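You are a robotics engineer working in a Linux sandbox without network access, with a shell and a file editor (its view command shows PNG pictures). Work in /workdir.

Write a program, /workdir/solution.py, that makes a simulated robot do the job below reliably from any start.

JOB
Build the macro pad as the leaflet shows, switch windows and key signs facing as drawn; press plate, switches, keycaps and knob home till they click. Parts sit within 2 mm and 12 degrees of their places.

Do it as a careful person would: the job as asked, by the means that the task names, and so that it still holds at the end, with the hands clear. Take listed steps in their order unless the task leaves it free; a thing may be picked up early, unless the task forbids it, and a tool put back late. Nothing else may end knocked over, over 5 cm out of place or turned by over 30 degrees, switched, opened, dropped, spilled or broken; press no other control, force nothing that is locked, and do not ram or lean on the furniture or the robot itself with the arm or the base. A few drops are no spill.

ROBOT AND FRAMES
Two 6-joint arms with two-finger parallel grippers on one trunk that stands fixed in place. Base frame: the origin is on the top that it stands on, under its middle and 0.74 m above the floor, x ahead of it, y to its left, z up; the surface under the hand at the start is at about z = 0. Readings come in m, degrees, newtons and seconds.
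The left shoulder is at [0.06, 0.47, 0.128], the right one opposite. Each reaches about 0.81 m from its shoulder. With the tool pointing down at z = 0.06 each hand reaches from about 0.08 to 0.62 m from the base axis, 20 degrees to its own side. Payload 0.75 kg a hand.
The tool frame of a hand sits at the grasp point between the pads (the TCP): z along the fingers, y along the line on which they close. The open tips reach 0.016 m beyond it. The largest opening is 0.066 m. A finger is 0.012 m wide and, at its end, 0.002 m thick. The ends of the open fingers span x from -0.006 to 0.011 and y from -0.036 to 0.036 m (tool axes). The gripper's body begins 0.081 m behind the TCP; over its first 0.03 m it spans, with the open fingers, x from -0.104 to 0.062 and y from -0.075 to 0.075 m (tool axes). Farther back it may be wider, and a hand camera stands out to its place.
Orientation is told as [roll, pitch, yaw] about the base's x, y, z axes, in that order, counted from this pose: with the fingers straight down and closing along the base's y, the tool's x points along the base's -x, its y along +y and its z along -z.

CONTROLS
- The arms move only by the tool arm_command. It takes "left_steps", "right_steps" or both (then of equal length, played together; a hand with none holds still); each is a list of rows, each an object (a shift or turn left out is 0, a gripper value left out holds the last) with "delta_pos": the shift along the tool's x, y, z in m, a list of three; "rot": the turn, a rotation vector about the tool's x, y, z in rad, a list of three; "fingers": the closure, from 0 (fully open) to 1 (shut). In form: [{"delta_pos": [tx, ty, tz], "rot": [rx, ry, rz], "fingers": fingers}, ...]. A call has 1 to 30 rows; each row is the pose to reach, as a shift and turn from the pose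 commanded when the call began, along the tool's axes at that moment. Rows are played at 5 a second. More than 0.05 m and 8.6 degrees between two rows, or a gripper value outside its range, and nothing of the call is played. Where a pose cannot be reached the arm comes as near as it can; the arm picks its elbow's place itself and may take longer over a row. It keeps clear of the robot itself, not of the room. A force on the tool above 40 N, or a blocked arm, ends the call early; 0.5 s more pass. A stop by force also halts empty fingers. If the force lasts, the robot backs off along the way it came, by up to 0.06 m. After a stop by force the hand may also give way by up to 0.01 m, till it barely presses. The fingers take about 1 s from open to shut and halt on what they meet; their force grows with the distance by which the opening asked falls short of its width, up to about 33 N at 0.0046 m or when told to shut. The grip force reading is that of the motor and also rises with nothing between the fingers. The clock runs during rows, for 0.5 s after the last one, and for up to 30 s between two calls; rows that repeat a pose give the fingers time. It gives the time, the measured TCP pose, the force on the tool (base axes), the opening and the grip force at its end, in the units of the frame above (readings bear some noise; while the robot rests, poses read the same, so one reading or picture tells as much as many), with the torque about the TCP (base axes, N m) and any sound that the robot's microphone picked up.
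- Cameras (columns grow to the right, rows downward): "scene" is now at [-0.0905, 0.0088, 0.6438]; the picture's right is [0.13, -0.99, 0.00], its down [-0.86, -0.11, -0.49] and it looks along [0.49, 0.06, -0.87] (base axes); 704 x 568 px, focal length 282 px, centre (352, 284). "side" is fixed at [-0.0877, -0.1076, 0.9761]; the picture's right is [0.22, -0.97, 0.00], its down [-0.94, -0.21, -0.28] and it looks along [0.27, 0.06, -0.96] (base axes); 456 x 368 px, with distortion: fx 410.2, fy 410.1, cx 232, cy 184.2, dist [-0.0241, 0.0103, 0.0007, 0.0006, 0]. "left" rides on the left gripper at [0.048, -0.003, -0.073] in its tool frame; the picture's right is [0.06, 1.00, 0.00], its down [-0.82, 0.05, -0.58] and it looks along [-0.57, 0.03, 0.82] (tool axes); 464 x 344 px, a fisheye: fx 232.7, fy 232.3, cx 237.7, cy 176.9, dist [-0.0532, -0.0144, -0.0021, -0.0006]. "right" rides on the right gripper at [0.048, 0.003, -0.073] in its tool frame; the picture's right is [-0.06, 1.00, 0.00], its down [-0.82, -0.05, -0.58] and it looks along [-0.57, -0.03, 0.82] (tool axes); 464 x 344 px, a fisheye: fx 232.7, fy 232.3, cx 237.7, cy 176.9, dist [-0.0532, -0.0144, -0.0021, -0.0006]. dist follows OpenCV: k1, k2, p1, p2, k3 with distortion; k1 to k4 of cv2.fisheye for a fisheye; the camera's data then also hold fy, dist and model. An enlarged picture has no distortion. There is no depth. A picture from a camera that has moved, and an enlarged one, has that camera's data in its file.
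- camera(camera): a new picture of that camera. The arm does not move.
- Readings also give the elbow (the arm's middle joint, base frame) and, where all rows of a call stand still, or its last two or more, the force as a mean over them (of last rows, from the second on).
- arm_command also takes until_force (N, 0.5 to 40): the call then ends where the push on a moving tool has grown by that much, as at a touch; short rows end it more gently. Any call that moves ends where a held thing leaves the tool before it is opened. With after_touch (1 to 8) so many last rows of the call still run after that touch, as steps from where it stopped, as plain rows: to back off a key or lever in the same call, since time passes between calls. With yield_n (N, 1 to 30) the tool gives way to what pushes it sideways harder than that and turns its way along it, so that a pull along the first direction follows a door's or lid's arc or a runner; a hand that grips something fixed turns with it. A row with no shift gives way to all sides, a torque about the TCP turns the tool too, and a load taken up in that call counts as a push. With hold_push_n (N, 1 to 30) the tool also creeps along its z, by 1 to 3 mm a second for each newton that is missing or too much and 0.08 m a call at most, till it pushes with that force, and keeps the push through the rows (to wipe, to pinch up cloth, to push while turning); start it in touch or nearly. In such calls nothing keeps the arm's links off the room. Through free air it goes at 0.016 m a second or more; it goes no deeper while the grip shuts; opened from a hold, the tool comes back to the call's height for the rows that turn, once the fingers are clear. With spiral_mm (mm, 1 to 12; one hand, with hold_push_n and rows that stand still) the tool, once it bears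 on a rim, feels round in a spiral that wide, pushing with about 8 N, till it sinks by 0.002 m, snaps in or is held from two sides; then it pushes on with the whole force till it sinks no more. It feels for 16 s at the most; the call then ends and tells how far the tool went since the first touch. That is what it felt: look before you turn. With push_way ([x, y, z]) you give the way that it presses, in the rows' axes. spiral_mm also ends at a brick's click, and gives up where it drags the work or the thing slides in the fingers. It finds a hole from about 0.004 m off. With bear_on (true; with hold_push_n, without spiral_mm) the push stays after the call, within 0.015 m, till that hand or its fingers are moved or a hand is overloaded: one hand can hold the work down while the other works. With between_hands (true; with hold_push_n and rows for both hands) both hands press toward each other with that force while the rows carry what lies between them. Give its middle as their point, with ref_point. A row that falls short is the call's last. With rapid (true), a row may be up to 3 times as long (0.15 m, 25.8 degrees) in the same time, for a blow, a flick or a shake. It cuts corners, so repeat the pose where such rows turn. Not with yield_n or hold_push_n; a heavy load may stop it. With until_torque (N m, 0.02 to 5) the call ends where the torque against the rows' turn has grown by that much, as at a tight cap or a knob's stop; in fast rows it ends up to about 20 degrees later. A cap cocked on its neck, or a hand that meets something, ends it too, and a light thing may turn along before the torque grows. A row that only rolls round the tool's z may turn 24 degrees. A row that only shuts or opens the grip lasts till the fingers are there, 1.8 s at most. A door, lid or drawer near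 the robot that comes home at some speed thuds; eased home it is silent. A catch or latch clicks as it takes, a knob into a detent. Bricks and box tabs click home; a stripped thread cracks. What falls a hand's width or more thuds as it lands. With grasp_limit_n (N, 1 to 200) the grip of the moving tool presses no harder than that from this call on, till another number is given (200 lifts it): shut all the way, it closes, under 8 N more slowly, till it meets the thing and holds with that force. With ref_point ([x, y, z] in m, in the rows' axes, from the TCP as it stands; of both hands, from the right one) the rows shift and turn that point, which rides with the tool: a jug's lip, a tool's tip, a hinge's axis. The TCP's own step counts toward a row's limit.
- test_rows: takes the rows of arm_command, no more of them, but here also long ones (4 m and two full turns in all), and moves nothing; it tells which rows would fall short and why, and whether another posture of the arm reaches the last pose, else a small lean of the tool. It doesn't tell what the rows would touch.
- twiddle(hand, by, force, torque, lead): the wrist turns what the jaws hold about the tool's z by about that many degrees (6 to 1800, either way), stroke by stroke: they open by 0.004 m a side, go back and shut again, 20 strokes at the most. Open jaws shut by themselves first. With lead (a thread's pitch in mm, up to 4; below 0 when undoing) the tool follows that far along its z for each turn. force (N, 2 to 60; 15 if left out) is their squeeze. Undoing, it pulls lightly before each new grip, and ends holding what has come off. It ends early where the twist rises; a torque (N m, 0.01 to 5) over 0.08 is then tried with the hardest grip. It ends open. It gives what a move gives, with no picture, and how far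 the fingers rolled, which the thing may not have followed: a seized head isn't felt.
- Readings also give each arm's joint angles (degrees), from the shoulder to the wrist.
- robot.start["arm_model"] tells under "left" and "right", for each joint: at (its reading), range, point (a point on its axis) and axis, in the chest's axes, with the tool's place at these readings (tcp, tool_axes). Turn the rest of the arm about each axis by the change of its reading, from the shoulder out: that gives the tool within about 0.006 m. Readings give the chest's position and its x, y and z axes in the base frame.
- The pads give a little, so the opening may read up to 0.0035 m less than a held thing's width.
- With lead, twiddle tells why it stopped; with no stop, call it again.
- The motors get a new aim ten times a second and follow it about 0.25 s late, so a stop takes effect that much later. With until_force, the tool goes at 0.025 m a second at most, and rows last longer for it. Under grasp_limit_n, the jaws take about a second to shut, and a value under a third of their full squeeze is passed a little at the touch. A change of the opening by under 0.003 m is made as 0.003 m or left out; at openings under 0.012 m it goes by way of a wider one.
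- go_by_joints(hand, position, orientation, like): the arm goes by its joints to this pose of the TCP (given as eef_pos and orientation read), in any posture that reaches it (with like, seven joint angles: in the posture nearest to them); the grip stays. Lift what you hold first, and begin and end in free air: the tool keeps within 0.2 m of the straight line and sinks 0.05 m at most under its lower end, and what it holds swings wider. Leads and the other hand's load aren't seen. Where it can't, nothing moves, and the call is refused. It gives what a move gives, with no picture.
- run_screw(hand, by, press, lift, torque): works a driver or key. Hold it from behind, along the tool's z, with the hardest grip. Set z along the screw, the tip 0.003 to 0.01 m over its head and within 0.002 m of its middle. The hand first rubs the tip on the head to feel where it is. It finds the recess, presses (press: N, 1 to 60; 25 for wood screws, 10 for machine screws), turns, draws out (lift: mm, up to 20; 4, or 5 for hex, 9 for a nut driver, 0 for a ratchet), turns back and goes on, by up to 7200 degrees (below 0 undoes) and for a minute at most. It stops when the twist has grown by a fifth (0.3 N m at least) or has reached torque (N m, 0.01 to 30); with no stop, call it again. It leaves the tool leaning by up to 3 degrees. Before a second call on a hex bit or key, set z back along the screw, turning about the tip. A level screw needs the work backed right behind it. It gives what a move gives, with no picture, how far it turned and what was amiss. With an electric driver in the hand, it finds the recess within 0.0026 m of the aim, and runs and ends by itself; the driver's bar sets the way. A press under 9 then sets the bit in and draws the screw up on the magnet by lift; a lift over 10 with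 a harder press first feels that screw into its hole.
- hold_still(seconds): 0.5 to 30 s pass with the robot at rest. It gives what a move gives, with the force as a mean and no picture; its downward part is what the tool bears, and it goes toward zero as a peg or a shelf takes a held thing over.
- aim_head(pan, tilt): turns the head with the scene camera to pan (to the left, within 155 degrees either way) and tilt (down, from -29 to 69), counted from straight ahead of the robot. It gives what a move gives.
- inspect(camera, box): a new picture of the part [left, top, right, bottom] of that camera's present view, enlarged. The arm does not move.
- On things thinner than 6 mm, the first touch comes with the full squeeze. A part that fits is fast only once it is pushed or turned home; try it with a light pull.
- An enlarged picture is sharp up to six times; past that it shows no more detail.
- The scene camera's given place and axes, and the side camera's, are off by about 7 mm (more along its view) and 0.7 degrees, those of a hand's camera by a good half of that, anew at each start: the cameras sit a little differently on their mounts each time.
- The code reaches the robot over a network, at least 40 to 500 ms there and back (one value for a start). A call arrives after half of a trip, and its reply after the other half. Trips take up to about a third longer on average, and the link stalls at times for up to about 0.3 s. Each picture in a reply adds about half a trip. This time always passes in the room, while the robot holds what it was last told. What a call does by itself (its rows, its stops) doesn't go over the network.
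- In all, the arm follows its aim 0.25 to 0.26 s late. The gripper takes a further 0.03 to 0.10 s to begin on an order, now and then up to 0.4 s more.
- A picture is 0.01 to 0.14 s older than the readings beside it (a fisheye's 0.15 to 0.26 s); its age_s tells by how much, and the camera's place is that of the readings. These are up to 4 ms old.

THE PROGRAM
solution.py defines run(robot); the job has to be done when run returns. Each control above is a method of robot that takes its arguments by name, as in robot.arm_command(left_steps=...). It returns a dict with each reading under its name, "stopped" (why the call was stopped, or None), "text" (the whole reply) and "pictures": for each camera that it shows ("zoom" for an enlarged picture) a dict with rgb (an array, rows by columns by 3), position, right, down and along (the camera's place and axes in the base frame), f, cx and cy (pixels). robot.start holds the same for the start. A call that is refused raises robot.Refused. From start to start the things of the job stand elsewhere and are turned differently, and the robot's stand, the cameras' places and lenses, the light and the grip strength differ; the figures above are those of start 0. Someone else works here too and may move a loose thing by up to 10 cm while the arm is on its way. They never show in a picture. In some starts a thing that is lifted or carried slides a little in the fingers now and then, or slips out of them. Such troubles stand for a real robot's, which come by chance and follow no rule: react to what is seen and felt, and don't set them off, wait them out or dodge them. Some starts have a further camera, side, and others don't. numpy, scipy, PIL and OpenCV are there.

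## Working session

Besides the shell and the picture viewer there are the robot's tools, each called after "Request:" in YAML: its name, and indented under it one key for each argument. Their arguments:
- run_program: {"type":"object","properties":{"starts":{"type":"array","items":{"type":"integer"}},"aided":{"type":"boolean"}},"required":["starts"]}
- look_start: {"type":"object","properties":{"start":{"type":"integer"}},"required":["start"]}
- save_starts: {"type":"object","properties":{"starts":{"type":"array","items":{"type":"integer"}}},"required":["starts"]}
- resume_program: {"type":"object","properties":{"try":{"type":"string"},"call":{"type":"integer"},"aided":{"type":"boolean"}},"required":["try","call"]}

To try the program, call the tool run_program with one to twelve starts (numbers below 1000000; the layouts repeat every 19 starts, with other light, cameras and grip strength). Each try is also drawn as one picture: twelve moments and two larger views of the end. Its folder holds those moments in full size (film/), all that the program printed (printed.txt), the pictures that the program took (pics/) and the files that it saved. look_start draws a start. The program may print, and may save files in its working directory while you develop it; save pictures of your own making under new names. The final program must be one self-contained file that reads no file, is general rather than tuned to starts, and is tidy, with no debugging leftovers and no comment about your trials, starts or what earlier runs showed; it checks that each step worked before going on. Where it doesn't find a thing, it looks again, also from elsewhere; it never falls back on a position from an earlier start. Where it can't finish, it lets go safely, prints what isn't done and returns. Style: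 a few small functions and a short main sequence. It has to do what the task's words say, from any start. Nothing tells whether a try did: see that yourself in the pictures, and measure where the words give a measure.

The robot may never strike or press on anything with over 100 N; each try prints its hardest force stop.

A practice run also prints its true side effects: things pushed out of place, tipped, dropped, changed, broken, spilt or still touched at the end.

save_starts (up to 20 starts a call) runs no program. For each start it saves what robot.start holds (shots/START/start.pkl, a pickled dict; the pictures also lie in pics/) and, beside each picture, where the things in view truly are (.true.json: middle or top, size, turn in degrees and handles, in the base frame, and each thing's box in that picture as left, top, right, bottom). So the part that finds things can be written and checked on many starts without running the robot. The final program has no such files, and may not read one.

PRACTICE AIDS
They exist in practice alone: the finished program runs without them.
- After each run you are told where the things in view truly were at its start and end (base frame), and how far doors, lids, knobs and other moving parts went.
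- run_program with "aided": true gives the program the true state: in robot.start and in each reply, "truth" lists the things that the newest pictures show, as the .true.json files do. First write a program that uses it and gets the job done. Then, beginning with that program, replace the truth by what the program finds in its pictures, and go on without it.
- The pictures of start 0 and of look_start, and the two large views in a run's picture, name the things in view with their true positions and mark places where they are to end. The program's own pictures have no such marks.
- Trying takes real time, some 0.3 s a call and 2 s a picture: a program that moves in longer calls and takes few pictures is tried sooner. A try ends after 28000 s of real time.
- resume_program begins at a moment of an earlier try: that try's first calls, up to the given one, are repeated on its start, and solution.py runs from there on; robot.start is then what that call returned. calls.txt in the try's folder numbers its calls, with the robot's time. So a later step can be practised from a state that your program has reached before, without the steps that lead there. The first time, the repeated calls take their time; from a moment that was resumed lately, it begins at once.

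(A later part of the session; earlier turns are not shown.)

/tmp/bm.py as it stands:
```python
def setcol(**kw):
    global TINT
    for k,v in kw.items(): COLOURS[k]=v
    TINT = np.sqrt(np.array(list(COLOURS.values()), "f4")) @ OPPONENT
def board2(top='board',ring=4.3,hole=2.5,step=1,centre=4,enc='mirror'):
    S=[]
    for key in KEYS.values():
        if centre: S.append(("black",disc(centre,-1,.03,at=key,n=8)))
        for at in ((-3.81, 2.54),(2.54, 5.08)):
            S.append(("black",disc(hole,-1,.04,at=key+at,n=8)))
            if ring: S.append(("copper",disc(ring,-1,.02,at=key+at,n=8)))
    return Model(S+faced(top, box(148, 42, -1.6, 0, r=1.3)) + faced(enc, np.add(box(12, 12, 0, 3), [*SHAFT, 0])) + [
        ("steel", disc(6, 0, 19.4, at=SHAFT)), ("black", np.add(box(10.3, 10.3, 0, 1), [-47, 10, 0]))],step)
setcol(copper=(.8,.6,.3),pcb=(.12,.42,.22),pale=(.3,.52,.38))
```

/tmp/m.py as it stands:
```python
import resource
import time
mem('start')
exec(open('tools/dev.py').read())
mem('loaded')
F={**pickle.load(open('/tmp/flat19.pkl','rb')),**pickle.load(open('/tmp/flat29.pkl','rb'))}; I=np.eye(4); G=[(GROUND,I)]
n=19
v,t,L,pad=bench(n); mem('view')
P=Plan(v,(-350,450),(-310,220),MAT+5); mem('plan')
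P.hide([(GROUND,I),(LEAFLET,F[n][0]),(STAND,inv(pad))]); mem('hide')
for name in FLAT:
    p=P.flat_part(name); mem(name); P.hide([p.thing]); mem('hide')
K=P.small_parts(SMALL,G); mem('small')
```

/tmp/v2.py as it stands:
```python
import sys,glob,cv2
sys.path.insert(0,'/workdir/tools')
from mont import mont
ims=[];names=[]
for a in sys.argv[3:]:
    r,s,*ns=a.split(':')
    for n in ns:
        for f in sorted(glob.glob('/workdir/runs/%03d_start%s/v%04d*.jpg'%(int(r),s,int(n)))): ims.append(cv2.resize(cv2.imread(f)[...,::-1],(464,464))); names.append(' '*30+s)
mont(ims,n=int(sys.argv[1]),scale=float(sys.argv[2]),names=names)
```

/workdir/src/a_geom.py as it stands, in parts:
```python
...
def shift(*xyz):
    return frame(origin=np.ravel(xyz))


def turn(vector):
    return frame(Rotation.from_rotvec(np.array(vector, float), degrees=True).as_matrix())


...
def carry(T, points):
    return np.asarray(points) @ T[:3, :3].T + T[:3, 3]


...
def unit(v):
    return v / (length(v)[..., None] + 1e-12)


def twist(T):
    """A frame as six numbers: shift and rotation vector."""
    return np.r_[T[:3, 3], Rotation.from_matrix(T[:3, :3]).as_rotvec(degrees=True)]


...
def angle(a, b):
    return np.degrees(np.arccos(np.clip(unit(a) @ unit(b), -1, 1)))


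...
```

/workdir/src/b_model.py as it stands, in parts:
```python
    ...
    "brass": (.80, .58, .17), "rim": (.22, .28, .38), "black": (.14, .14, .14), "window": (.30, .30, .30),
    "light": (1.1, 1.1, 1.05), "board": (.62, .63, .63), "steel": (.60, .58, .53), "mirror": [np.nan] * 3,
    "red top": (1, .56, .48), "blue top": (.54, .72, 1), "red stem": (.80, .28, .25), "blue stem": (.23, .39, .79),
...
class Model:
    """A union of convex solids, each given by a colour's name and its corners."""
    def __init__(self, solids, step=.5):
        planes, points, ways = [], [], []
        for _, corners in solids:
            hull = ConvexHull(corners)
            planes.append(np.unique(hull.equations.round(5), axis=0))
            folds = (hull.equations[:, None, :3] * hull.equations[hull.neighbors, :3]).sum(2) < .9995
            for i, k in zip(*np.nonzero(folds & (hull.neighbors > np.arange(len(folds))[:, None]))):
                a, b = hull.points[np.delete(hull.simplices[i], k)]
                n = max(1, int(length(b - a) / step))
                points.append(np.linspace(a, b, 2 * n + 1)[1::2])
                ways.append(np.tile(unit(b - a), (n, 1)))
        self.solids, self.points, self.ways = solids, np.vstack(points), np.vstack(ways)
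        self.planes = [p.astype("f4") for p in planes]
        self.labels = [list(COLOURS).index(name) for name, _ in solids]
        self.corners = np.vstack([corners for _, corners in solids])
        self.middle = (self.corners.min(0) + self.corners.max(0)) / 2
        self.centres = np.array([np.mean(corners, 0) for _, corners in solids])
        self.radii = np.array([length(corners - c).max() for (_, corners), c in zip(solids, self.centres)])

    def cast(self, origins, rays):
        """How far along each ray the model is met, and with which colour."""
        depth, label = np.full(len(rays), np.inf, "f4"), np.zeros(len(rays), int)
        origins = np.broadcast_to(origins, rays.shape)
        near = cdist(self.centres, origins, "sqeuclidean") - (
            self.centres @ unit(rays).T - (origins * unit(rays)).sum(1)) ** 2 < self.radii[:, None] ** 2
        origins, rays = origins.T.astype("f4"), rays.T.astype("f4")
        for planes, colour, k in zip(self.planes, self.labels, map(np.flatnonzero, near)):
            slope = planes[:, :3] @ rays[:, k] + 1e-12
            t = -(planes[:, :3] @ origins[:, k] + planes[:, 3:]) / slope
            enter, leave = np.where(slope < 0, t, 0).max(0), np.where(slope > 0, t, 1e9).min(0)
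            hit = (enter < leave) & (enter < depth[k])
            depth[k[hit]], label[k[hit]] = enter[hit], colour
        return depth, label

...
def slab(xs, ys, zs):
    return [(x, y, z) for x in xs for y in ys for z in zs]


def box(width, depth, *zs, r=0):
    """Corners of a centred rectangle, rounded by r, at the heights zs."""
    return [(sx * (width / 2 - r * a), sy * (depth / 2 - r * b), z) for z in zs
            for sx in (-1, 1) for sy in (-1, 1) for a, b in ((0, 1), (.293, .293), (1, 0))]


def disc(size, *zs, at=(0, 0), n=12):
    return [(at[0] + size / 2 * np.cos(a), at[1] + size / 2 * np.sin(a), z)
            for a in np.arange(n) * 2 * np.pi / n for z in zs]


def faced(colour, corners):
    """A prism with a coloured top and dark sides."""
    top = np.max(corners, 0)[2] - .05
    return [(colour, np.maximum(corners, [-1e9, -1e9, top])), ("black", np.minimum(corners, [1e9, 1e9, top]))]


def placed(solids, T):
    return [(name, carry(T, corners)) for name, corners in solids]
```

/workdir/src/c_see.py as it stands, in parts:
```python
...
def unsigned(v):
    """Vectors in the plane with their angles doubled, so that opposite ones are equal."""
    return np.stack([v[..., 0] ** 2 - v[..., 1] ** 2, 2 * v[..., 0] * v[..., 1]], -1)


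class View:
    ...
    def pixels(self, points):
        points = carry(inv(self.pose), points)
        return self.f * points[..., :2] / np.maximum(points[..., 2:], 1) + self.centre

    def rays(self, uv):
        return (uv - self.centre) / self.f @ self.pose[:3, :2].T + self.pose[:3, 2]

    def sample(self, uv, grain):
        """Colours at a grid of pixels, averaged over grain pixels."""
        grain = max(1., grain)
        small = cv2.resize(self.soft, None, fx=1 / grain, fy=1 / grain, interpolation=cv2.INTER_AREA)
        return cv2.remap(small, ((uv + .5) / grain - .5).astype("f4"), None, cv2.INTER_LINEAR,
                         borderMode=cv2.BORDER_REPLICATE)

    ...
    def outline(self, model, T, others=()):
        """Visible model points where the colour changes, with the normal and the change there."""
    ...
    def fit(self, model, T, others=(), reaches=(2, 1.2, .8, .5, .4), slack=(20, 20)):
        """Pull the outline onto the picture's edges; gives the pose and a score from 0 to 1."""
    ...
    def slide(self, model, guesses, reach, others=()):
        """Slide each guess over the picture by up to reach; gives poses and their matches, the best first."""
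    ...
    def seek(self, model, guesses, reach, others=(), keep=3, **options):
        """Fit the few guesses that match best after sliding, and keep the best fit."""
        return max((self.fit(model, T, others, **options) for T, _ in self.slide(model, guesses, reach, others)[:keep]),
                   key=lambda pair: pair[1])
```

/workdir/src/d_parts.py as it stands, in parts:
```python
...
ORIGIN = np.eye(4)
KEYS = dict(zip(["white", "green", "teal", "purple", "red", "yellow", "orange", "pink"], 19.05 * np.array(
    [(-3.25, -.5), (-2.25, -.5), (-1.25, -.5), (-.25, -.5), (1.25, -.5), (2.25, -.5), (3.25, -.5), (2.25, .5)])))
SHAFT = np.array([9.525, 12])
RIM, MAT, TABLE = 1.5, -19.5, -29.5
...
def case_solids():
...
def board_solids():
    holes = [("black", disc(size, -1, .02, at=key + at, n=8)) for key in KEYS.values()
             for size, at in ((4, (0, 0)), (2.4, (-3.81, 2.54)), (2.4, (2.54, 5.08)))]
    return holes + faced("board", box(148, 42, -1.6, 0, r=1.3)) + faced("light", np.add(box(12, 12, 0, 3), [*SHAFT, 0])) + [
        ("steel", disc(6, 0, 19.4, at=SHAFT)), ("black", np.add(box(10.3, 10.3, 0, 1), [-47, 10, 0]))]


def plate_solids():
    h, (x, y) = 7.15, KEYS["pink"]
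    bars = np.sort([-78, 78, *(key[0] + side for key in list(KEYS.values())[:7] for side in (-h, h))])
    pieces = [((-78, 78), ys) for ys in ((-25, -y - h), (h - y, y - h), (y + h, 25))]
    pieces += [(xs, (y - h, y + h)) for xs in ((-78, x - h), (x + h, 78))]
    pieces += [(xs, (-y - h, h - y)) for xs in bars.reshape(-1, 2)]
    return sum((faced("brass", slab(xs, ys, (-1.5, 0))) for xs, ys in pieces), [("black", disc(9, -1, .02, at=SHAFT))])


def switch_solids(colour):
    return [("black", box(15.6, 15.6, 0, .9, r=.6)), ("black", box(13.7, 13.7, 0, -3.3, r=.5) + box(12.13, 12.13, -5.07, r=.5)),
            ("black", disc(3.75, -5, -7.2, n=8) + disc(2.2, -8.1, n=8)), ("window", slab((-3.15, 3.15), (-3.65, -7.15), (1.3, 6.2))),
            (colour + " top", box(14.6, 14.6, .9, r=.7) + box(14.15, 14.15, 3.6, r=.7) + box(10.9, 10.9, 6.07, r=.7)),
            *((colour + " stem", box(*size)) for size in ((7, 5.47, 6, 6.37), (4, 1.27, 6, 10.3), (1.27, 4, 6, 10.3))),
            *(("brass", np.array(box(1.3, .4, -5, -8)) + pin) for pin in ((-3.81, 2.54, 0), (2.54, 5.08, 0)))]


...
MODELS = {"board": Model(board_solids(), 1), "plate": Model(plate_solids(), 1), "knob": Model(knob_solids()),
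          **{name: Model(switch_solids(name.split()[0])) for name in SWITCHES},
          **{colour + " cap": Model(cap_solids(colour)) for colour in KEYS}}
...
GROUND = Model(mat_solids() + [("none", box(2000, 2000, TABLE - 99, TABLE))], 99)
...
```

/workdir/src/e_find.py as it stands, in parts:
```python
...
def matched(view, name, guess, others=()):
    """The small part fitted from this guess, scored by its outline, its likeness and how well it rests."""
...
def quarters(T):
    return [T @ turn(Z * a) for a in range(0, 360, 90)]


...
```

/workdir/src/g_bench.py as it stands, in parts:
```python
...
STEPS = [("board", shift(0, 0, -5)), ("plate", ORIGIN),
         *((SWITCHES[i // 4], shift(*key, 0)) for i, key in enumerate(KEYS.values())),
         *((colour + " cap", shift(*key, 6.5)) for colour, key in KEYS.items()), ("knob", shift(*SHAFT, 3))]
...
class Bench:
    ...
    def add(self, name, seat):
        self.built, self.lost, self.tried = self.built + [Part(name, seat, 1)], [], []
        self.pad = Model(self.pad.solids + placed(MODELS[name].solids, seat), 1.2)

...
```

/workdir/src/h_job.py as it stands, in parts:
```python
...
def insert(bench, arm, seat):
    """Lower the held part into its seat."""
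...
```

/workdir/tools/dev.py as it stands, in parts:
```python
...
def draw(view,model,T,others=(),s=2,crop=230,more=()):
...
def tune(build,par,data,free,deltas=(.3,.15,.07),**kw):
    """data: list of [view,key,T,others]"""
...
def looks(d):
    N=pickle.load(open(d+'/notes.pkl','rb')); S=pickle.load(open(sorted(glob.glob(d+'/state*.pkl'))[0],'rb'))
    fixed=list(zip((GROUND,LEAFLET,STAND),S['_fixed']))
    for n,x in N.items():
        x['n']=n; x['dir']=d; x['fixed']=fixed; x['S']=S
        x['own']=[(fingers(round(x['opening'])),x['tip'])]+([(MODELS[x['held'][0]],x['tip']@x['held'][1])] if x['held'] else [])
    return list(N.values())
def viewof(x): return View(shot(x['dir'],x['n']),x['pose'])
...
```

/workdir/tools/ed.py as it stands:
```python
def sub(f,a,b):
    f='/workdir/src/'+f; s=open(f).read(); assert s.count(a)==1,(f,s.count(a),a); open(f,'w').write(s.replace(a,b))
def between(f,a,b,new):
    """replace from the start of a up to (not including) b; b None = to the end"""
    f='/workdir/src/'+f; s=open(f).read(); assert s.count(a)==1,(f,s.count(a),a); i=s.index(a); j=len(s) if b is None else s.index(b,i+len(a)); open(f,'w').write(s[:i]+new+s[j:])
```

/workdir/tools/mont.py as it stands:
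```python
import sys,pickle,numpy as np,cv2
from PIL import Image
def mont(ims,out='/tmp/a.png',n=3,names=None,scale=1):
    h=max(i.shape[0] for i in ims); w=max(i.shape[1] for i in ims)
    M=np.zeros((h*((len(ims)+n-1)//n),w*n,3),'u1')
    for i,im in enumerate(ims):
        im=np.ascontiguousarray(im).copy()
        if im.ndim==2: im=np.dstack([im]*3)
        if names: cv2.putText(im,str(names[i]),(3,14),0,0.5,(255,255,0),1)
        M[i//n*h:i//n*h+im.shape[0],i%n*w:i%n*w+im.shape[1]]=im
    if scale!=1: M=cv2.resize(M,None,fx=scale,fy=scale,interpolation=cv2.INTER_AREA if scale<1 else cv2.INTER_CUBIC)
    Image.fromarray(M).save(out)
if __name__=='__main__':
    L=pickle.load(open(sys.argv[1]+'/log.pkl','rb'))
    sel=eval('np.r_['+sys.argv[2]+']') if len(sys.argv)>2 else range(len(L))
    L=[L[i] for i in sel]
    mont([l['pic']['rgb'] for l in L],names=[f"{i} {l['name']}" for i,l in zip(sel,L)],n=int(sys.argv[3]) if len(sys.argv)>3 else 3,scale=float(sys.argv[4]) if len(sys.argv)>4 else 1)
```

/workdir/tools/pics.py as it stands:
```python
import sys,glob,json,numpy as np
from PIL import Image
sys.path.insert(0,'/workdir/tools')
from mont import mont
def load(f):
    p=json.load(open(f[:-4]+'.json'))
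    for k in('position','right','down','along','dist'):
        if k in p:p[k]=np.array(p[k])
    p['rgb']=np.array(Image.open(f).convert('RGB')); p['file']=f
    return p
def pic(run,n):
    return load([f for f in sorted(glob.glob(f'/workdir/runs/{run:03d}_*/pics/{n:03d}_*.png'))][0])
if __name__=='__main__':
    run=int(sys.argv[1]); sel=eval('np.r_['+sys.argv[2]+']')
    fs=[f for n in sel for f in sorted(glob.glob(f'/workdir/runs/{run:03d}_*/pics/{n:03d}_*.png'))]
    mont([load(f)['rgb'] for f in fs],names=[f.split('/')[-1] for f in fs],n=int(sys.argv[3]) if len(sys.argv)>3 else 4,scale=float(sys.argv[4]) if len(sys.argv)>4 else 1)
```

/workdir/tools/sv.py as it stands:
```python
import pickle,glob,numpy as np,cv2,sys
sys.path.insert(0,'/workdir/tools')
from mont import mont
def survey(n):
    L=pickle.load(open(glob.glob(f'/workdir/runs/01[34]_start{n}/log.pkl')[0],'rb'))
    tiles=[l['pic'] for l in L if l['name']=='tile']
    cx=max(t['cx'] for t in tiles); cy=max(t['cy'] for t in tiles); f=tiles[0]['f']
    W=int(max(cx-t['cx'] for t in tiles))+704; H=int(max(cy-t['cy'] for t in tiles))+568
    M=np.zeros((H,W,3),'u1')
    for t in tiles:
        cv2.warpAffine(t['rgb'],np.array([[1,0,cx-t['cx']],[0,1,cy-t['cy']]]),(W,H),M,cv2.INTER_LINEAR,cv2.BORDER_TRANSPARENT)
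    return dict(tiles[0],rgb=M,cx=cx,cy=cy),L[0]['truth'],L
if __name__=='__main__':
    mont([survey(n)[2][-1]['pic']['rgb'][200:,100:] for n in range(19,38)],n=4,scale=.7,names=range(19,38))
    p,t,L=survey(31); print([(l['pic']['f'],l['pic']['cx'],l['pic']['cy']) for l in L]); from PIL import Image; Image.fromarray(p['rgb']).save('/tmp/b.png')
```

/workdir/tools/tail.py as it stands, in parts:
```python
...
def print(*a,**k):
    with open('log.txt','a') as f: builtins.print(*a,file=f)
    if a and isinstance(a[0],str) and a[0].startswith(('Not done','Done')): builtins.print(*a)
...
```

```bash
cd /workdir && for s in 26 27 30; do echo "## $s"; awk '/^=== step/{if($3!=last){if(last!="")printf "%s:%d scans %dset %dsv (%d) | ", last,sc,sd,sv,$NF-c0; sc=0;sd=0;sv=0;c0=$NF;last=$3}} / scan /{sc++} /set down/{sd++} /^survey/{sv++} END{print ""}' runs/030_start$s/log.txt; done; grep "^survey" runs/030_start30/log.txt | cut -c1-700; awk '/== step 9 .* attempt 0/,/== step 10/' runs/030_start30/log.txt | cut -c1-150 | sed 's/  */ /g' | head -30
```

```text
## 26
1:2 scans 0set 0sv (48) | 2:1 scans 0set 0sv (37) | 3:1 scans 0set 0sv (55) | 4:2 scans 1set 0sv (77) | 5:5 scans 1set 1sv (124) | 6:1 scans 0set 0sv (50) | 7:4 scans 1set 0sv (121) | 8:2 scans 1set 0sv (74) | 9:10 scans 2set 0sv (207) | 10:2 scans 3set 0sv (162) | 11:1 scans 0set 0sv (64) | 12:1 scans 0set 0sv (64) | 13:1 scans 0set 0sv (33) | 14:1 scans 0set 0sv (41) | 15:1 scans 0set 0sv (36) | 16:3 scans 2set 0sv (109) | 17:2 scans 1set 0sv (91) | 
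## 27
1:1 scans 0set 0sv (81) | 2:2 scans 0set 0sv (70) | 3:1 scans 0set 0sv (38) | 4:3 scans 1set 0sv (113) | 5:3 scans 2set 0sv (127) | 6:1 scans 0set 0sv (49) | 7:1 scans 0set 0sv (61) | 8:2 scans 1set 0sv (78) | 9:8 scans 3set 0sv (186) | 10:1 scans 0set 0sv (29) | 11:1 scans 0set 0sv (57) | 12:2 scans 1set 0sv (92) | 13:1 scans 0set 0sv (57) | 14:1 scans 0set 0sv (59) | 15:3 scans 2set 0sv (124) | 16:2 scans 1set 0sv (95) | 17:3 scans 2set 0sv (141) | 
## 30
1:1 scans 0set 0sv (43) | 2:1 scans 0set 0sv (31) | 3:1 scans 0set 0sv (43) | 4:1 scans 0set 0sv (48) | 5:1 scans 0set 0sv (64) | 6:1 scans 0set 0sv (59) | 7:2 scans 0set 0sv (51) | 8:2 scans 1set 1sv (89) | 9:9 scans 1set 1sv (130) | 10:59 scans 1set 1sv (407) | 11:2 scans 1set 0sv (94) | 12:1 scans 0set 0sv (33) | 13:4 scans 2set 0sv (130) | 14:1 scans 0set 0sv (63) | 15:1 scans 0set 0sv (35) | 16:1 scans 0set 0sv (46) | 17:1 scans 0set 0sv (49) | 
survey plate 0.68 [-194.   59.]; red cap 0.86 [257. -48.]; yellow cap 0.82 [-70. -92.]; orange cap 0.81 [ 59. -76.]; green cap 0.80 [  67. -183.]; teal cap 0.78 [314.   8.]; red switch 0.73 [-18.  71.]; red switch 0.73 [254.  27.]; red switch 0.71 [162. 131.]; blue switch 0.69 [194.  16.]; blue switch 0.68 [95. 75.]; blue switch 0.68 [-163.  146.]; purple cap 0.65 [ -44. -125.]; red switch 0.62 [-24. 120.]; pink cap 0.42 [ 132. -139.]; knob 0.42 [162. 128.]; knob 0.42 [157.  34.]; knob 0.40 [203. 233.]; knob 0.39 [-208.   -2.]; knob 0.37 [-282.  -43.]; knob 0.35 [-276.  -98.]; knob 0.34 [-192.    7.]; knob 0.33 [276. -98.]; knob 0.31 [31. 62.]; knob 0.31 [-243.  -98.]; knob 0.31 [-147.  -47.
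survey red cap 0.85 [257. -48.]; yellow cap 0.81 [-70. -92.]; orange cap 0.80 [ 59. -76.]; green cap 0.80 [  67. -183.]; teal cap 0.79 [314.   8.]; blue switch 0.75 [ 36. 107.]; purple cap 0.65 [ -44. -125.]; pink cap 0.42 [ 132. -139.]; knob 0.41 [157.  34.]; knob 0.40 [203. 234.]; knob 0.33 [-276.  -97.]; knob 0.33 [275. -99.]; knob 0.31 [28. 61.]; knob 0.31 [-243.  -98.]; knob 0.31 [-147.  -48.]; knob 0.30 [-247.   47.];
survey red cap 0.86 [257. -48.]; yellow cap 0.82 [-70. -92.]; orange cap 0.81 [ 59. -76.]; green cap 0.80 [  67. -183.]; teal cap 0.78 [314.   8.]; purple cap 0.65 [ -44. -125.]; pink cap 0.42 [ 132. -139.]; knob 0.42 [158.  35.]; knob 0.40 [203. 234.]; knob 0.35 [275. -98.]; knob 0.34 [-146.  -48.]; knob 0.33 [-276.  -97.]; knob 0.32 [-243.  -98.]; knob 0.32 [27. 65.];
survey red cap 0.85 [257. -48.]; yellow cap 0.82 [-70. -92.]; orange cap 0.81 [ 59. -76.]; green cap 0.80 [  67. -183.]; teal cap 0.78 [314.   8.]; purple cap 0.65 [ -44. -125.]; knob 0.41 [ 134. -139.]; knob 0.39 [203. 234.]; knob 0.33 [275. -98.]; knob 0.33 [-146.  -48.]; knob 0.33 [-276.  -97.]; knob 0.32 [-247.   46.]; knob 0.31 [29. 63.]; knob 0.31 [-252.  -88.];
=== step 9 blue switch attempt 0 call 501
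survey red cap 0.86 [257. -48.]; yellow cap 0.82 [-70. -92.]; orange cap 0.81 [ 59. -76.]; green cap 0.80 [ 67. -183.]; teal cap 0.78 [314. 8.]; pu
 516 left scan [ 27. 65. -10.] knob 0.39 [ 26. 66. -12.] t0;
 520 left scan [ 62. -83. -10.] orange cap 0.89 [ 59. -76. -14.] t1;
 524 left scan [ -38. -113. -20.] yellow cap 0.78 [-70. -93. -14.] t2; purple cap 0.74 [ -45. -126. -24.] t179;
 530 left scan [ -57. -119. -20.] yellow cap 0.76 [-70. -94. -14.] t1; purple cap 0.76 [ -45. -127. -24.] t179;
 535 left scan [-142. 47. -10.]
 538 left scan [-146. -48. -5.] knob 0.34 [-150. -27. -5.] t0;
 541 left scan [-141. 66. -10.]
 549 right scan [158. 35. -10.] blue switch 0.60 [159. 39. -11.] t105;
 549 grip 183 right lean 39 in part 66
 554 again [-0.43 1.37 0.44 0.27 -0.42 0.41] 0.48 t106
 554 grip 178 right lean 40 in part 66
 settled 1 [ 0.64 -0.19 0.01 -0.09 0.06 -0.07]
 miss [ 0.67 0.67 -0.25] [1. 1. 2.6]
 561 held [ 0.18 -0.48 -0.26 -0.14 0.26 0.32] 0.78 w 14.4
 561 set down [-19.98 80. -11.68 24.29 -24.3 -87.61] tilt 31 [19.3 19.3 19.3 19.3 19.3 23.5 19.3 19.3 23.5 19.3]
 settled 1 [-0.04 0.33 -0.43 -0.19 0.13 0.08]
 568 landed tip [-24.48 81.16 -11.81] F [0.4 0.4 1. ] w 14.4 t 1019 stopped in row 4 (right hand): F; the commanded po
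 miss [1.85 0.96 0.7 ]
 579 left scan [-21. 80. -11.] blue switch 0.93 [-24. 79. -11.] t32; knob 0.61 [ 25. 64. -12.] t0;
 579 grip 15 left lean 32 in part 0
 586 again [ 0.57 -0.03 -0.28 -1.16 -0.38 -0.63] 0.89 t31
 586 grip 10 left lean 31 in part 0
 settled 1 [-0.83 0.09 -0.2 -0.22 -0.29 -0.05]
 miss [-0.48 -0.31 -0.59] [-2.3 3. 0.9]
 593 held [ 0.14 0.55 -0.7 -0.78 -0.19 0.49] 0.83 w 13.9
 REFUSED 596 go_by_joints it found no way there; nothing moved [0.24400807538809627, -0.047228861115553515, 0.11083252564691197] [1.742191563866449,
 REFUSED 598 go_by_joints it found no way there; nothing moved [0.24105528182329025, -0.047091577938797514, 0.10692342024313316] [0.6534190022491793
 603 held [ 0.05 -0.03 -0.08 -0.26 -0.02 -0.11] 0.64 w 13.9
```

```bash
cd /workdir && python3 /tmp/v2.py 4 .8 30:26:969:976:989:990:752; grep -h " seated " runs/030_start{26,27,30}/log.txt | awk '{o=$(NF-3); s=$(NF-2); if (o>2 || s<.7) print}' | sed 's/  */ /g'; grep -A3 "^    752 grip" runs/030_start26/log.txt | cut -c1-200; sed -n '752,759p' runs/030_start26/calls.txt
```

```text
 443 seated [-9.57 0.86 -4.07 -0. 0.01 -0.09] off 10.4 0.31 clicks 0
 825 seated [ 1.04 -9.81 4.61 -0.27 0.13 0.58] off 11.0 0.41 clicks 0
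 899 seated [-0.54 0.59 0.89 -0.52 -0.31 -0.23] off 1.3 0.44 clicks 0
 1334 seated [-0.41 -5.87 0.33 0.68 0.39 0.32] off 6.1 0.40 clicks 1
 1564 seated [ 0.92 0.46 0.44 -0.05 -0.4 -2.9 ] off 1.5 0.69 clicks 0
 223 seated [ 0.04 -0.3 0.03 0.33 0.31 -0.01] off 0.7 0.67 clicks 0
 281 seated [-0.46 1.2 0.32 0.21 0.13 -0.26] off 1.4 0.42 clicks 0
 434 seated [ 0.8 0.53 1.18 -0.03 -0.05 0.02] off 1.5 0.37 clicks 0
 473 seated [ 0.08 0.14 -0.15 -0.37 -0.2 -0.83] off 0.4 0.69 clicks 1
 894 seated [-2.69 0.55 0.33 0.71 0.11 -0.51] off 2.8 0.40 clicks 0
 1709 seated [-0.1 -0.1 -0.01 0.78 -0.79 -0.76] off 0.5 0.68 clicks 0
 107 seated [-0.51 -0.39 -1.59 0.39 -1.45 -0.43] off 3.8 0.69 clicks 0
 190 seated [ 0.05 -0.28 -0.32 -0.44 -0.76 -0.35] off 0.5 0.69 clicks 1
 238 seated [-0.06 0.07 0.1 0.32 -0.32 0.49] off 0.3 0.68 clicks 1
 1544 seated [ 0.15 0.27 -0.76 -0.32 -0.27 -1.24] off 1.0 0.63 clicks 0
    752 grip 171 right lean 31 in part 60
blue switch: the hand does not get there
=== step 9 blue switch attempt 2 call 758
    765 right scan [172.  94.  -6.] blue switch 0.81 [171.  94.  -6.] t90;
752 1385.3 s inspect
753 1387.1 s go_by_joints
754 1388.3 s go_by_joints
755 1389.4 s go_by_joints
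756 1390.6 s go_by_joints
757 1391.8 s go_by_joints
758 1392.9 s go_by_joints
759 1394.2 s go_by_joints
```

View /tmp/a.png

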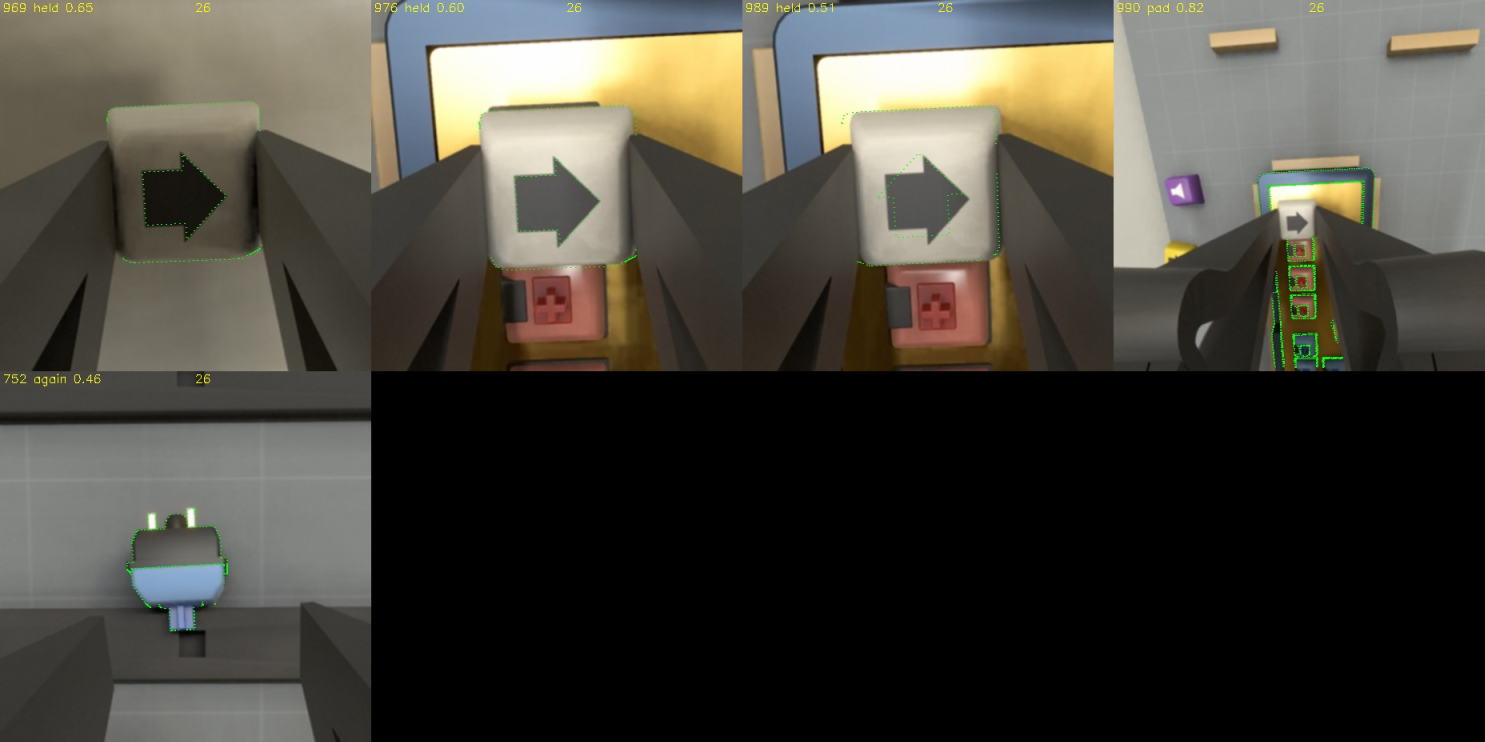

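```bash
cd /workdir && cat > /tmp/p1.py <<'E'
exec(open('tools/dev.py').read()); exec(open('/tmp/bm.py').read())
F={**pickle.load(open('/tmp/flat19.pkl','rb')),**pickle.load(open('/tmp/flat29.pkl','rb'))}
D=[]; MODELS['board']=board2('pcb',enc='light')
PAD=Model(case_solids()+placed(MODELS['board'].solids,shift(0,0,-5)),1.2)
for d in sorted(glob.glob('/workdir/runs/030_start*'))+['/workdir/runs/025_start1']:
    try: X_=looks(d)
    except Exception as e: continue
    N={x['n']:x for x in X_}; L=open(d+'/log.txt').read().split('\n'); step=0
    for l in L:
        w=l.split()
        if l.startswith('=== step'): step=int(w[2])
        if step==1 and len(w)>2 and w[0].isdigit() and w[1] in('again','held','seated') and int(w[0]) in N:
            x=N[int(w[0])]; v=viewof(x); oth=x['own'][:1]+[(PAD,ORIGIN),(GROUND,ORIGIN)]
            T0=x['own'][1][1] if w[1]=='held' else shift(-194,58,-10) if w[1]=='again' else shift(0,0,1)
            G=[T0@turn(a) for a in product((-4,0,4),repeat=3)]
            T,s=v.seek(MODELS['plate'],G,10,oth,4,reaches=(4,3,2,1.2,.8,.5),slack=(10,8)); D.append([v,'p',T,oth,d[-2:],w[0],w[1],s]); print(d[-2:],w[0],w[1],'%.2f'%s,twist(T))
def build(key,p):
    h, (x, y) = p['h'], KEYS["pink"]; a,b=p['a'],p['b']
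    bars = np.sort([-a, a, *(key[0] + side for key in list(KEYS.values())[:7] for side in (-h, h))])
    pieces = [((-a, a), ys) for ys in ((-b, -y - h), (h - y, y - h), (y + h, b))]
    pieces += [(xs, (y - h, y + h)) for xs in ((-a, x - h), (x + h, a))]
    pieces += [(xs, (-y - h, h - y)) for xs in bars.reshape(-1, 2)]
    return Model(sum((faced("brass", slab(xs, ys, (-p['t'], 0))) if p['f'] else [("brass", slab(xs, ys, (-p['t'], 0)))] for xs, ys in pieces), [("black", disc(p['d'], -1, .02, at=SHAFT))]),1)
D2=[d for d in D if d[-1]>.5]
for f,t in ((1,1.5),(0,1.5),(0,.1)):
    par=dict(h=7.15,a=78,b=25,t=t,d=9,f=f); print(f,t); tune(build,par,[d[:4] for d in D2],['h','a','b','d'],deltas=(.15,))
mont([draw(d[0],MODELS['plate'],d[2],d[3],s=1,crop=0) for d in D2[::3][:6]],n=3,names=[d[4:] for d in D2[::3]])
E
OMP_NUM_THREADS=1 python3 /tmp/p1.py; cp /tmp/a.png /tmp/b.png; python3 /tmp/v2.py 3 .8 30:26:1334 30:30:107
```

```text
21 135 again 0.65 [-195.01   59.36   -9.37    1.76   -0.1     0.13]
21 142 held 0.73 [-195.43   58.13   16.91   -0.14   -1.21   -0.3 ]
21 147 held 0.75 [-0.5   0.55 23.39  0.15 -0.22  0.14]
26 153 again 0.76 [-195.47   60.5    -8.32   -0.24    0.45    0.18]
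26 160 held 0.80 [-195.07   61.12   15.64    0.07    0.35    0.27]
26 165 held 0.80 [ 0.22  0.5  23.42 -0.27  0.29  0.13]
26 179 seated 0.87 [-0.59  0.1   2.43  0.64  0.54  0.08]
27 180 again 0.67 [-194.8    56.22   -9.17    0.71    1.24    0.  ]
27 187 held 0.76 [-195.44   55.29   13.79   -0.3     0.81    0.41]
27 192 held 0.77 [-0.59  1.45 24.17  0.64 -0.17 -0.17]
27 223 seated 0.83 [ 0.88 -0.02  2.13  2.29  0.98 -0.05]
28 180 again 0.71 [-194.14   58.61   -9.17    0.63    0.7    -0.08]
28 187 held 0.81 [-194.09   59.1    14.71    0.56    0.27   -0.15]
28 192 held 0.78 [-1.31  0.23 26.33  0.46  1.52  0.88]
30 82 again 0.71 [-195.22   55.02  -10.41    0.57    0.69    0.01]
30 89 held 0.79 [-195.83   53.44   12.63    0.11   -0.26    0.15]
30 94 held 0.81 [ 0.08  0.81 23.84 -0.22  0.12 -0.04]
30 107 seated 0.89 [-0.15  0.25  1.63  1.51  0.02  0.2 ]
t1 87 again 0.72 [-194.98   59.15   -9.86   -0.06    0.31   -0.  ]
t1 94 held 0.76 [-194.46   58.26   14.27   -0.04    0.41    0.21]
t1 99 held 0.73 [-0.64  1.53 23.97 -0.68  0.06  0.04]
t1 136 seated 0.83 [0.32 1.4  1.7  0.36 0.09 0.25]
1 1.5
0.15 0.874 {'h': 6.7, 'a': 78, 'b': 25, 'd': 8.55}
0 1.5
0.15 0.87 {'h': 6.7, 'a': 78, 'b': 25, 'd': 8.55}
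0 0.1
0.15 0.86 {'h': 6.7, 'a': 78, 'b': 25.15, 'd': 8.55}
```

View /tmp/a.png

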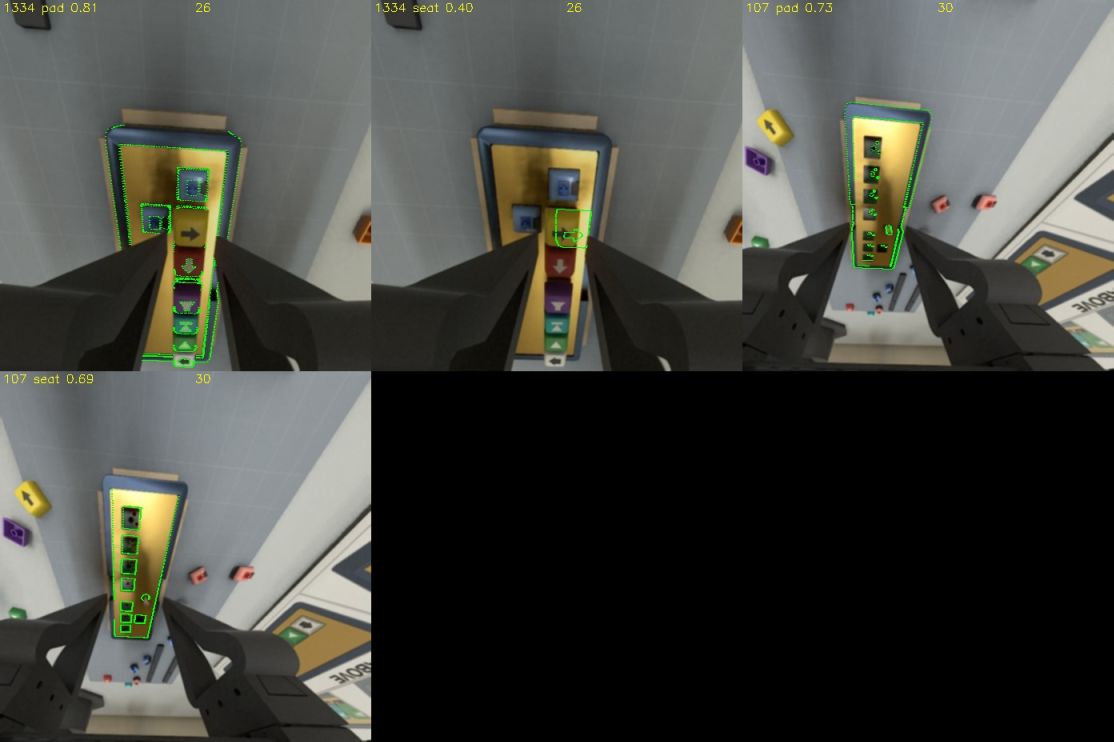

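```bash
cd /workdir && mkdir -p old/src5 && cp src/* old/src5/ && python3 - <<'E'
import sys; sys.path.insert(0,'tools')
from ed import *
sub('b_model.py','"board": (.62, .63, .63), "steel"','"board": (.2, .47, .3), "steel"')
between('b_model.py','        origins = np.broadcast_to(origins, rays.shape)','            slope = planes','''        origins, ways, rays = (a.T.astype("f4") for a in np.broadcast_arrays(origins, unit(rays), rays))
        moments = np.cross(origins, ways, axis=0)
        for planes, colour, lever, radius in zip(self.planes, self.labels, self.levers, self.radii):
            k = np.flatnonzero(((lever @ ways - moments) ** 2).sum(0) < radius ** 2)
            if not len(k):
                continue
''')
sub('b_model.py','''for (_, corners), c in zip(solids, self.centres)])
''','''for (_, corners), c in zip(solids, self.centres)])
        self.levers = np.cross(np.eye(3), self.centres[:, None]).astype("f4")
''')
between('c_see.py','        """Fit the few guesses that match best after sliding',None,'''        """Fit the first guess and the few that match best after sliding, and keep the best fit."""
        starts = [guesses[0]] + [T for T, _ in self.slide(model, guesses, reach, others)[:keep]]
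        return max((self.fit(model, T, others, **options) for T in starts), key=lambda pair: pair[1])
''')
between('d_parts.py','    holes = [("black", disc(size, -1, .02','    return holes +','''    holes = [(colour, disc(size, -1, top, at=key + at, n=8)) for key in KEYS.values()
             for colour, size, top, places in (("black", 4, .03, [0]), ("brass", 4.3, .02, PINS), ("black", 2.5, .04, PINS))
             for at in places]
''')
sub('d_parts.py','SHAFT = np.array([9.525, 12])','SHAFT, PINS = np.array([9.525, 12]), [(-3.81, 2.54), (2.54, 5.08)]')
sub('d_parts.py','np.array(box(1.3, .4, -5, -8)) + pin) for pin in ((-3.81, 2.54, 0), (2.54, 5.08, 0)))]','np.add(box(1.3, .4, -5, -8), [*pin, 0])) for pin in PINS)]')
sub('d_parts.py','h, (x, y) = 7.15,','h, (x, y) = 6.8,')
sub('d_parts.py','disc(9, -1, .02, at=SHAFT)','disc(8.6, -1, .02, at=SHAFT)')
E
OMP_NUM_THREADS=1 python3 /tmp/m.py
cat > /tmp/q1.py <<'E'
exec(open('tools/dev.py').read())
for d in sys.argv[1:]:
    d='/workdir/runs/030_start'+d; X_=looks(d); N={x['n']:x for x in X_}; L=open(d+'/log.txt').read().split('\n'); step=0; last=-1
    for l in L:
        w=l.split()
        if l.startswith('=== step'): step=int(w[2])
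        if 1<step<18 and len(w)>2 and w[0].isdigit() and w[1]=='held' and int(w[0]) in N:
            if last!=step: PAD=Model(case_solids()+sum((placed(MODELS[a].solids,b) for a,b in STEPS[:step]),[]),1.2); last=step
            x=N[int(w[0])]; v=viewof(x); oth=x['own'][:1]+[(PAD,ORIGIN),(GROUND,ORIGIN)]; M,T=x['own'][1]; name=x['held'][0]
            T1,s=v.seek(M,[T],5,oth,1,slack=(3,2))
            S=[v.fit(M,Q,oth,reaches=(.8,.5,.4),slack=(1,1))[1] for Q in quarters(T1)]
            K=[matched(v,name,Q,oth).score for Q in quarters(T1)]
            print(d[-2:],w[0],name,'t%.0f'%angle(T[:3,2],-x['tip'][:3,2]),'old',w[-3],'new %.2f'%s,'%.2f %.2f'%(max(S[1:])/S[0],max(K[1:])/K[0]),np.array(S),np.array(K),flush=True)
E
export OMP_NUM_THREADS=1; python3 /tmp/q1.py 26 > /tmp/o0 & python3 /tmp/q1.py 27 30 > /tmp/o1; wait; cat /tmp/o0 /tmp/o1 | sort -k10,10nr | head -24; cat /tmp/o0 /tmp/o1 | sort -k11,11nr | head -8;  cat /tmp/o0 /tmp/o1 | sort -k9,9n | head -4
```

```text
start 10 VmRSS:	   11044 kB 0.0
loaded 86 VmRSS:	   88880 kB 0.5
view 156 VmRSS:	  153704 kB 0.6
plan 159 VmRSS:	  163948 kB 0.7
hide 192 VmRSS:	  197080 kB 0.8
plate 449 VmRSS:	  170840 kB 7.1
hide 449 VmRSS:	  170840 kB 7.2
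board 449 VmRSS:	  171052 kB 11.2
hide 449 VmRSS:	  171052 kB 11.2
small 495 VmRSS:	  279080 kB 65.1
27 670 blue switch t6 old 0.64 new 0.70 0.99 0.79 [0.7  0.49 0.7  0.45] [0.3  0.15 0.24 0.08]
27 337 red switch t0 old 0.68 new 0.70 0.97 0.79 [0.7  0.52 0.68 0.52] [0.34 0.17 0.27 0.11]
27 342 red switch t1 old 0.66 new 0.73 0.97 0.75 [0.73 0.52 0.71 0.51] [0.21 0.12 0.16 0.04]
27 808 blue switch t144 old 0.77 new 0.77 0.97 1.02 [0.77 0.73 0.72 0.74] [0.46 0.46 0.4  0.41]
27 564 red switch t0 old 0.84 new 0.85 0.94 0.77 [0.85 0.56 0.8  0.55] [0.36 0.2  0.27 0.14]
27 665 blue switch t0 old 0.65 new 0.65 0.94 0.71 [0.68 0.48 0.64 0.48] [0.3  0.12 0.21 0.05]
26 461 red switch t0 old 0.83 new 0.83 0.92 0.79 [0.83 0.52 0.77 0.59] [0.39 0.19 0.31 0.2 ]
27 621 blue switch t0 old 0.78 new 0.78 0.92 0.89 [0.78 0.51 0.71 0.51] [0.46 0.23 0.41 0.13]
27 627 blue switch t3 old 0.66 new 0.73 0.92 0.81 [0.73 0.52 0.67 0.51] [0.32 0.2  0.26 0.12]
26 343 red switch t0 old 0.79 new 0.79 0.91 0.76 [0.79 0.58 0.72 0.52] [0.35 0.2  0.26 0.16]
26 349 red switch t1 old 0.68 new 0.72 0.90 0.77 [0.72 0.5  0.65 0.49] [0.21 0.07 0.16 0.12]
26 467 red switch t2 old 0.63 new 0.75 0.90 0.73 [0.75 0.51 0.68 0.5 ] [0.26 0.13 0.19 0.06]
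26 304 red switch t72 old 0.82 new 0.82 0.89 0.80 [0.82 0.56 0.73 0.59] [0.4  0.22 0.32 0.17]
26 706 blue switch t0 old 0.74 new 0.74 0.89 0.78 [0.75 0.51 0.67 0.53] [0.3  0.09 0.23 0.09]
27 448 red switch t0 old 0.79 new 0.77 0.89 0.71 [0.77 0.54 0.69 0.55] [0.51 0.24 0.37 0.28]
26 712 blue switch t5 old 0.61 new 0.75 0.88 0.64 [0.76 0.44 0.66 0.46] [0.34 0.16 0.21 0.06]
27 570 red switch t1 old 0.78 new 0.86 0.88 0.82 [0.85 0.52 0.75 0.53] [0.23 0.04 0.19 0.11]
27 531 red switch t84 old 0.71 new 0.69 0.87 0.83 [0.69 0.53 0.61 0.54] [0.23 0.14 0.19 0.11]
26 506 blue switch t0 old 0.82 new 0.82 0.86 0.76 [0.82 0.5  0.7  0.53] [0.36 0.14 0.27 0.13]
26 778 blue switch t72 old 0.84 new 0.82 0.86 0.66 [0.82 0.57 0.71 0.57] [0.43 0.27 0.26 0.28]
26 976 white cap t18 old 0.60 new 0.60 0.85 0.93 [0.6  0.51 0.45 0.47] [0.23 0.21 0.18 0.19]
27 454 red switch t3 old 0.72 new 0.81 0.85 0.74 [0.8  0.5  0.68 0.52] [0.2  0.05 0.15 0.09]
27 497 red switch t126 old 0.75 new 0.75 0.85 0.81 [0.77 0.62 0.66 0.5 ] [0.48 0.39 0.37 0.28]
26 636 blue switch t18 old 0.84 new 0.79 0.84 0.77 [0.78 0.56 0.66 0.55] [0.38 0.2  0.29 0.22]
27 808 blue switch t144 old 0.77 new 0.77 0.97 1.02 [0.77 0.73 0.72 0.74] [0.46 0.46 0.4  0.41]
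26 976 white cap t18 old 0.60 new 0.60 0.85 0.93 [0.6  0.51 0.45 0.47] [0.23 0.21 0.18 0.19]
27 621 blue switch t0 old 0.78 new 0.78 0.92 0.89 [0.78 0.51 0.71 0.51] [0.46 0.23 0.41 0.13]
26 402 red switch t48 old 0.59 new 0.53 0.69 0.84 [0.54 0.31 0.38 0.32] [0.15 0.12 0.05 0.13]
27 531 red switch t84 old 0.71 new 0.69 0.87 0.83 [0.69 0.53 0.61 0.54] [0.23 0.14 0.19 0.11]
27 570 red switch t1 old 0.78 new 0.86 0.88 0.82 [0.85 0.52 0.75 0.53] [0.23 0.04 0.19 0.11]
27 497 red switch t126 old 0.75 new 0.75 0.85 0.81 [0.77 0.62 0.66 0.5 ] [0.48 0.39 0.37 0.28]
27 627 blue switch t3 old 0.66 new 0.73 0.92 0.81 [0.73 0.52 0.67 0.51] [0.32 0.2  0.26 0.12]
26 402 red switch t48 old 0.59 new 0.53 0.69 0.84 [0.54 0.31 0.38 0.32] [0.15 0.12 0.05 0.13]
26 976 white cap t18 old 0.60 new 0.60 0.85 0.93 [0.6  0.51 0.45 0.47] [0.23 0.21 0.18 0.19]
26 989 white cap t18 old 0.51 new 0.64 0.78 0.80 [0.64 0.5  0.46 0.5 ] [0.26 0.21 0.2  0.2 ]
26 969 white cap t18 old 0.65 new 0.65 0.83 0.78 [0.65 0.54 0.51 0.54] [0.37 0.29 0.26 0.28]Traceback (most recent call last):
  File "/tmp/q1.py", line 9, in <module>
    x=N[int(w[0])]; v=viewof(x); oth=x['own'][:1]+[(PAD,ORIGIN),(GROUND,ORIGIN)]; M,T=x['own'][1]; name=x['held'][0]
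                      ~~~~~~^^^
  File "<string>", line 58, in viewof
  File "<string>", line 50, in shot
KeyError: 912
Traceback (most recent call last):
  File "/tmp/q1.py", line 9, in <module>
    x=N[int(w[0])]; v=viewof(x); oth=x['own'][:1]+[(PAD,ORIGIN),(GROUND,ORIGIN)]; M,T=x['own'][1]; name=x['held'][0]
                      ~~~~~~^^^
  File "<string>", line 58, in viewof
  File "<string>", line 50, in shot
KeyError: 1065
```

```bash
cd /workdir && python3 - <<'E'
import sys; sys.path.insert(0,'tools')
from ed import *
between('c_see.py','        grain = max(1., grain)\n','    def facing','''        grain = max(1., grain)
        low = np.clip(uv.min((0, 1)) - 2 * grain, 0, self.size - 4 * grain).astype(int)
        high = np.maximum(uv.max((0, 1)) + 3 * grain, low + 4 * grain).astype(int)
        small = cv2.resize(self.soft[low[1]:high[1], low[0]:high[0]], None, fx=1 / grain, fy=1 / grain,
                           interpolation=cv2.INTER_AREA)
        return cv2.remap(small, ((uv - low + .5) / grain - .5).astype("f4"), None, cv2.INTER_LINEAR,
                         borderMode=cv2.BORDER_REPLICATE)

''')
between('c_see.py','        small = cv2.resize(self.soft, None, fx=1 / grain, fy=1 / grain, interpolation=cv2.INTER_AREA)\n        slope','            wanted =','''        corners = np.vstack([self.pixels(carry(T, model.corners)) for T in guesses]).clip(0, self.size)
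        low, high = np.floor(corners.min(0) - 26 * grain), corners.max(0) + 26 * grain
        small = self.sample(np.dstack(np.meshgrid(*map(np.arange, low, high, [grain] * 2))), grain)
        slope = np.stack(np.gradient(cv2.GaussianBlur(small, (0, 0), .8), axis=(1, 0)), 2)
        size = np.linalg.norm(slope, axis=(2, 3))[..., None]
        cues = np.dstack([slope.reshape(*size.shape[:2], 6) / (size + .02),
                          unsigned(slope[..., 0]) / (size ** 2 + 2 * np.median(size) ** 2 + 1e-9)])
        for T in guesses:
            points, normal, change = self.outline(model, T, others)
            cells = np.round((self.pixels(carry(T, points)) - low) / grain - 24).astype(int)
''')
E
sed -i 's/except s.Refused as e: print(.   REFUSED.,CALLS\[0\],k,e,kw.get(.position.),kw.get(.orientation.)); raise/except s.Refused as e: print("   REFUSED",CALLS[0],k,str(e)[:60],np.array(kw.get("position",0)),np.array(kw.get("orientation",0))); CALLS[0]-=1; raise/' tools/tail.py; grep -n REFUSED tools/tail.py; OMP_NUM_THREADS=1 python3 /tmp/m.py; cat /tmp/h.sh /tmp/h.py
```

```text
17:            except s.Refused as e: print("   REFUSED",CALLS[0],k,str(e)[:60],np.array(kw.get("position",0)),np.array(kw.get("orientation",0))); CALLS[0]-=1; raise
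start 10 VmRSS:	   11080 kB 0.0
loaded 86 VmRSS:	   88860 kB 0.5
view 156 VmRSS:	  153908 kB 0.6
plan 160 VmRSS:	  164128 kB 0.7
hide 192 VmRSS:	  197172 kB 0.7
plate 193 VmRSS:	  198076 kB 6.4
hide 193 VmRSS:	  198076 kB 6.4
board 193 VmRSS:	  198296 kB 10.2
hide 193 VmRSS:	  198296 kB 10.3
small 228 VmRSS:	  234612 kB 39.8
cd /workdir; export OMP_NUM_THREADS=1; python3 /tmp/h.py /tmp/h1.pkl 40 42 43 & python3 /tmp/h.py /tmp/h2.pkl 44 47 50; wait; python3 /tmp/h2.py
exec(open('tools/dev.py').read())
G=[(GROUND,ORIGIN)]; R=[]
for d in sys.argv[2:]:
    d='runs/024_start'+d; A=[x for x in looks(d) if 'target' in x]
    for x in A:
        v=viewof(x); p=x['target'][1]
        if v.f/v.depth(p)>6: continue
        for name,q,tilt in true_parts(x):
            if name not in SMALL or length(q-p)>45: continue
            uv=v.pixels(q+np.array(box(24,24,-8,8)))
            if (uv<0).any() or (uv>v.size).any(): continue
            if np.isfinite(v.trace(x['own'],uv)[0]).any(): continue
            k=recognise(v,q+[2,2,0],SMALL,G,x['own']); T,s=v.fit(k.model,k.pose,x['own'],reaches=(.4,))
            R.append((d,x['n'],name,q,tilt,k.name,k.pose,k.score,s))
pickle.dump(R,open(sys.argv[1],'wb'))
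```

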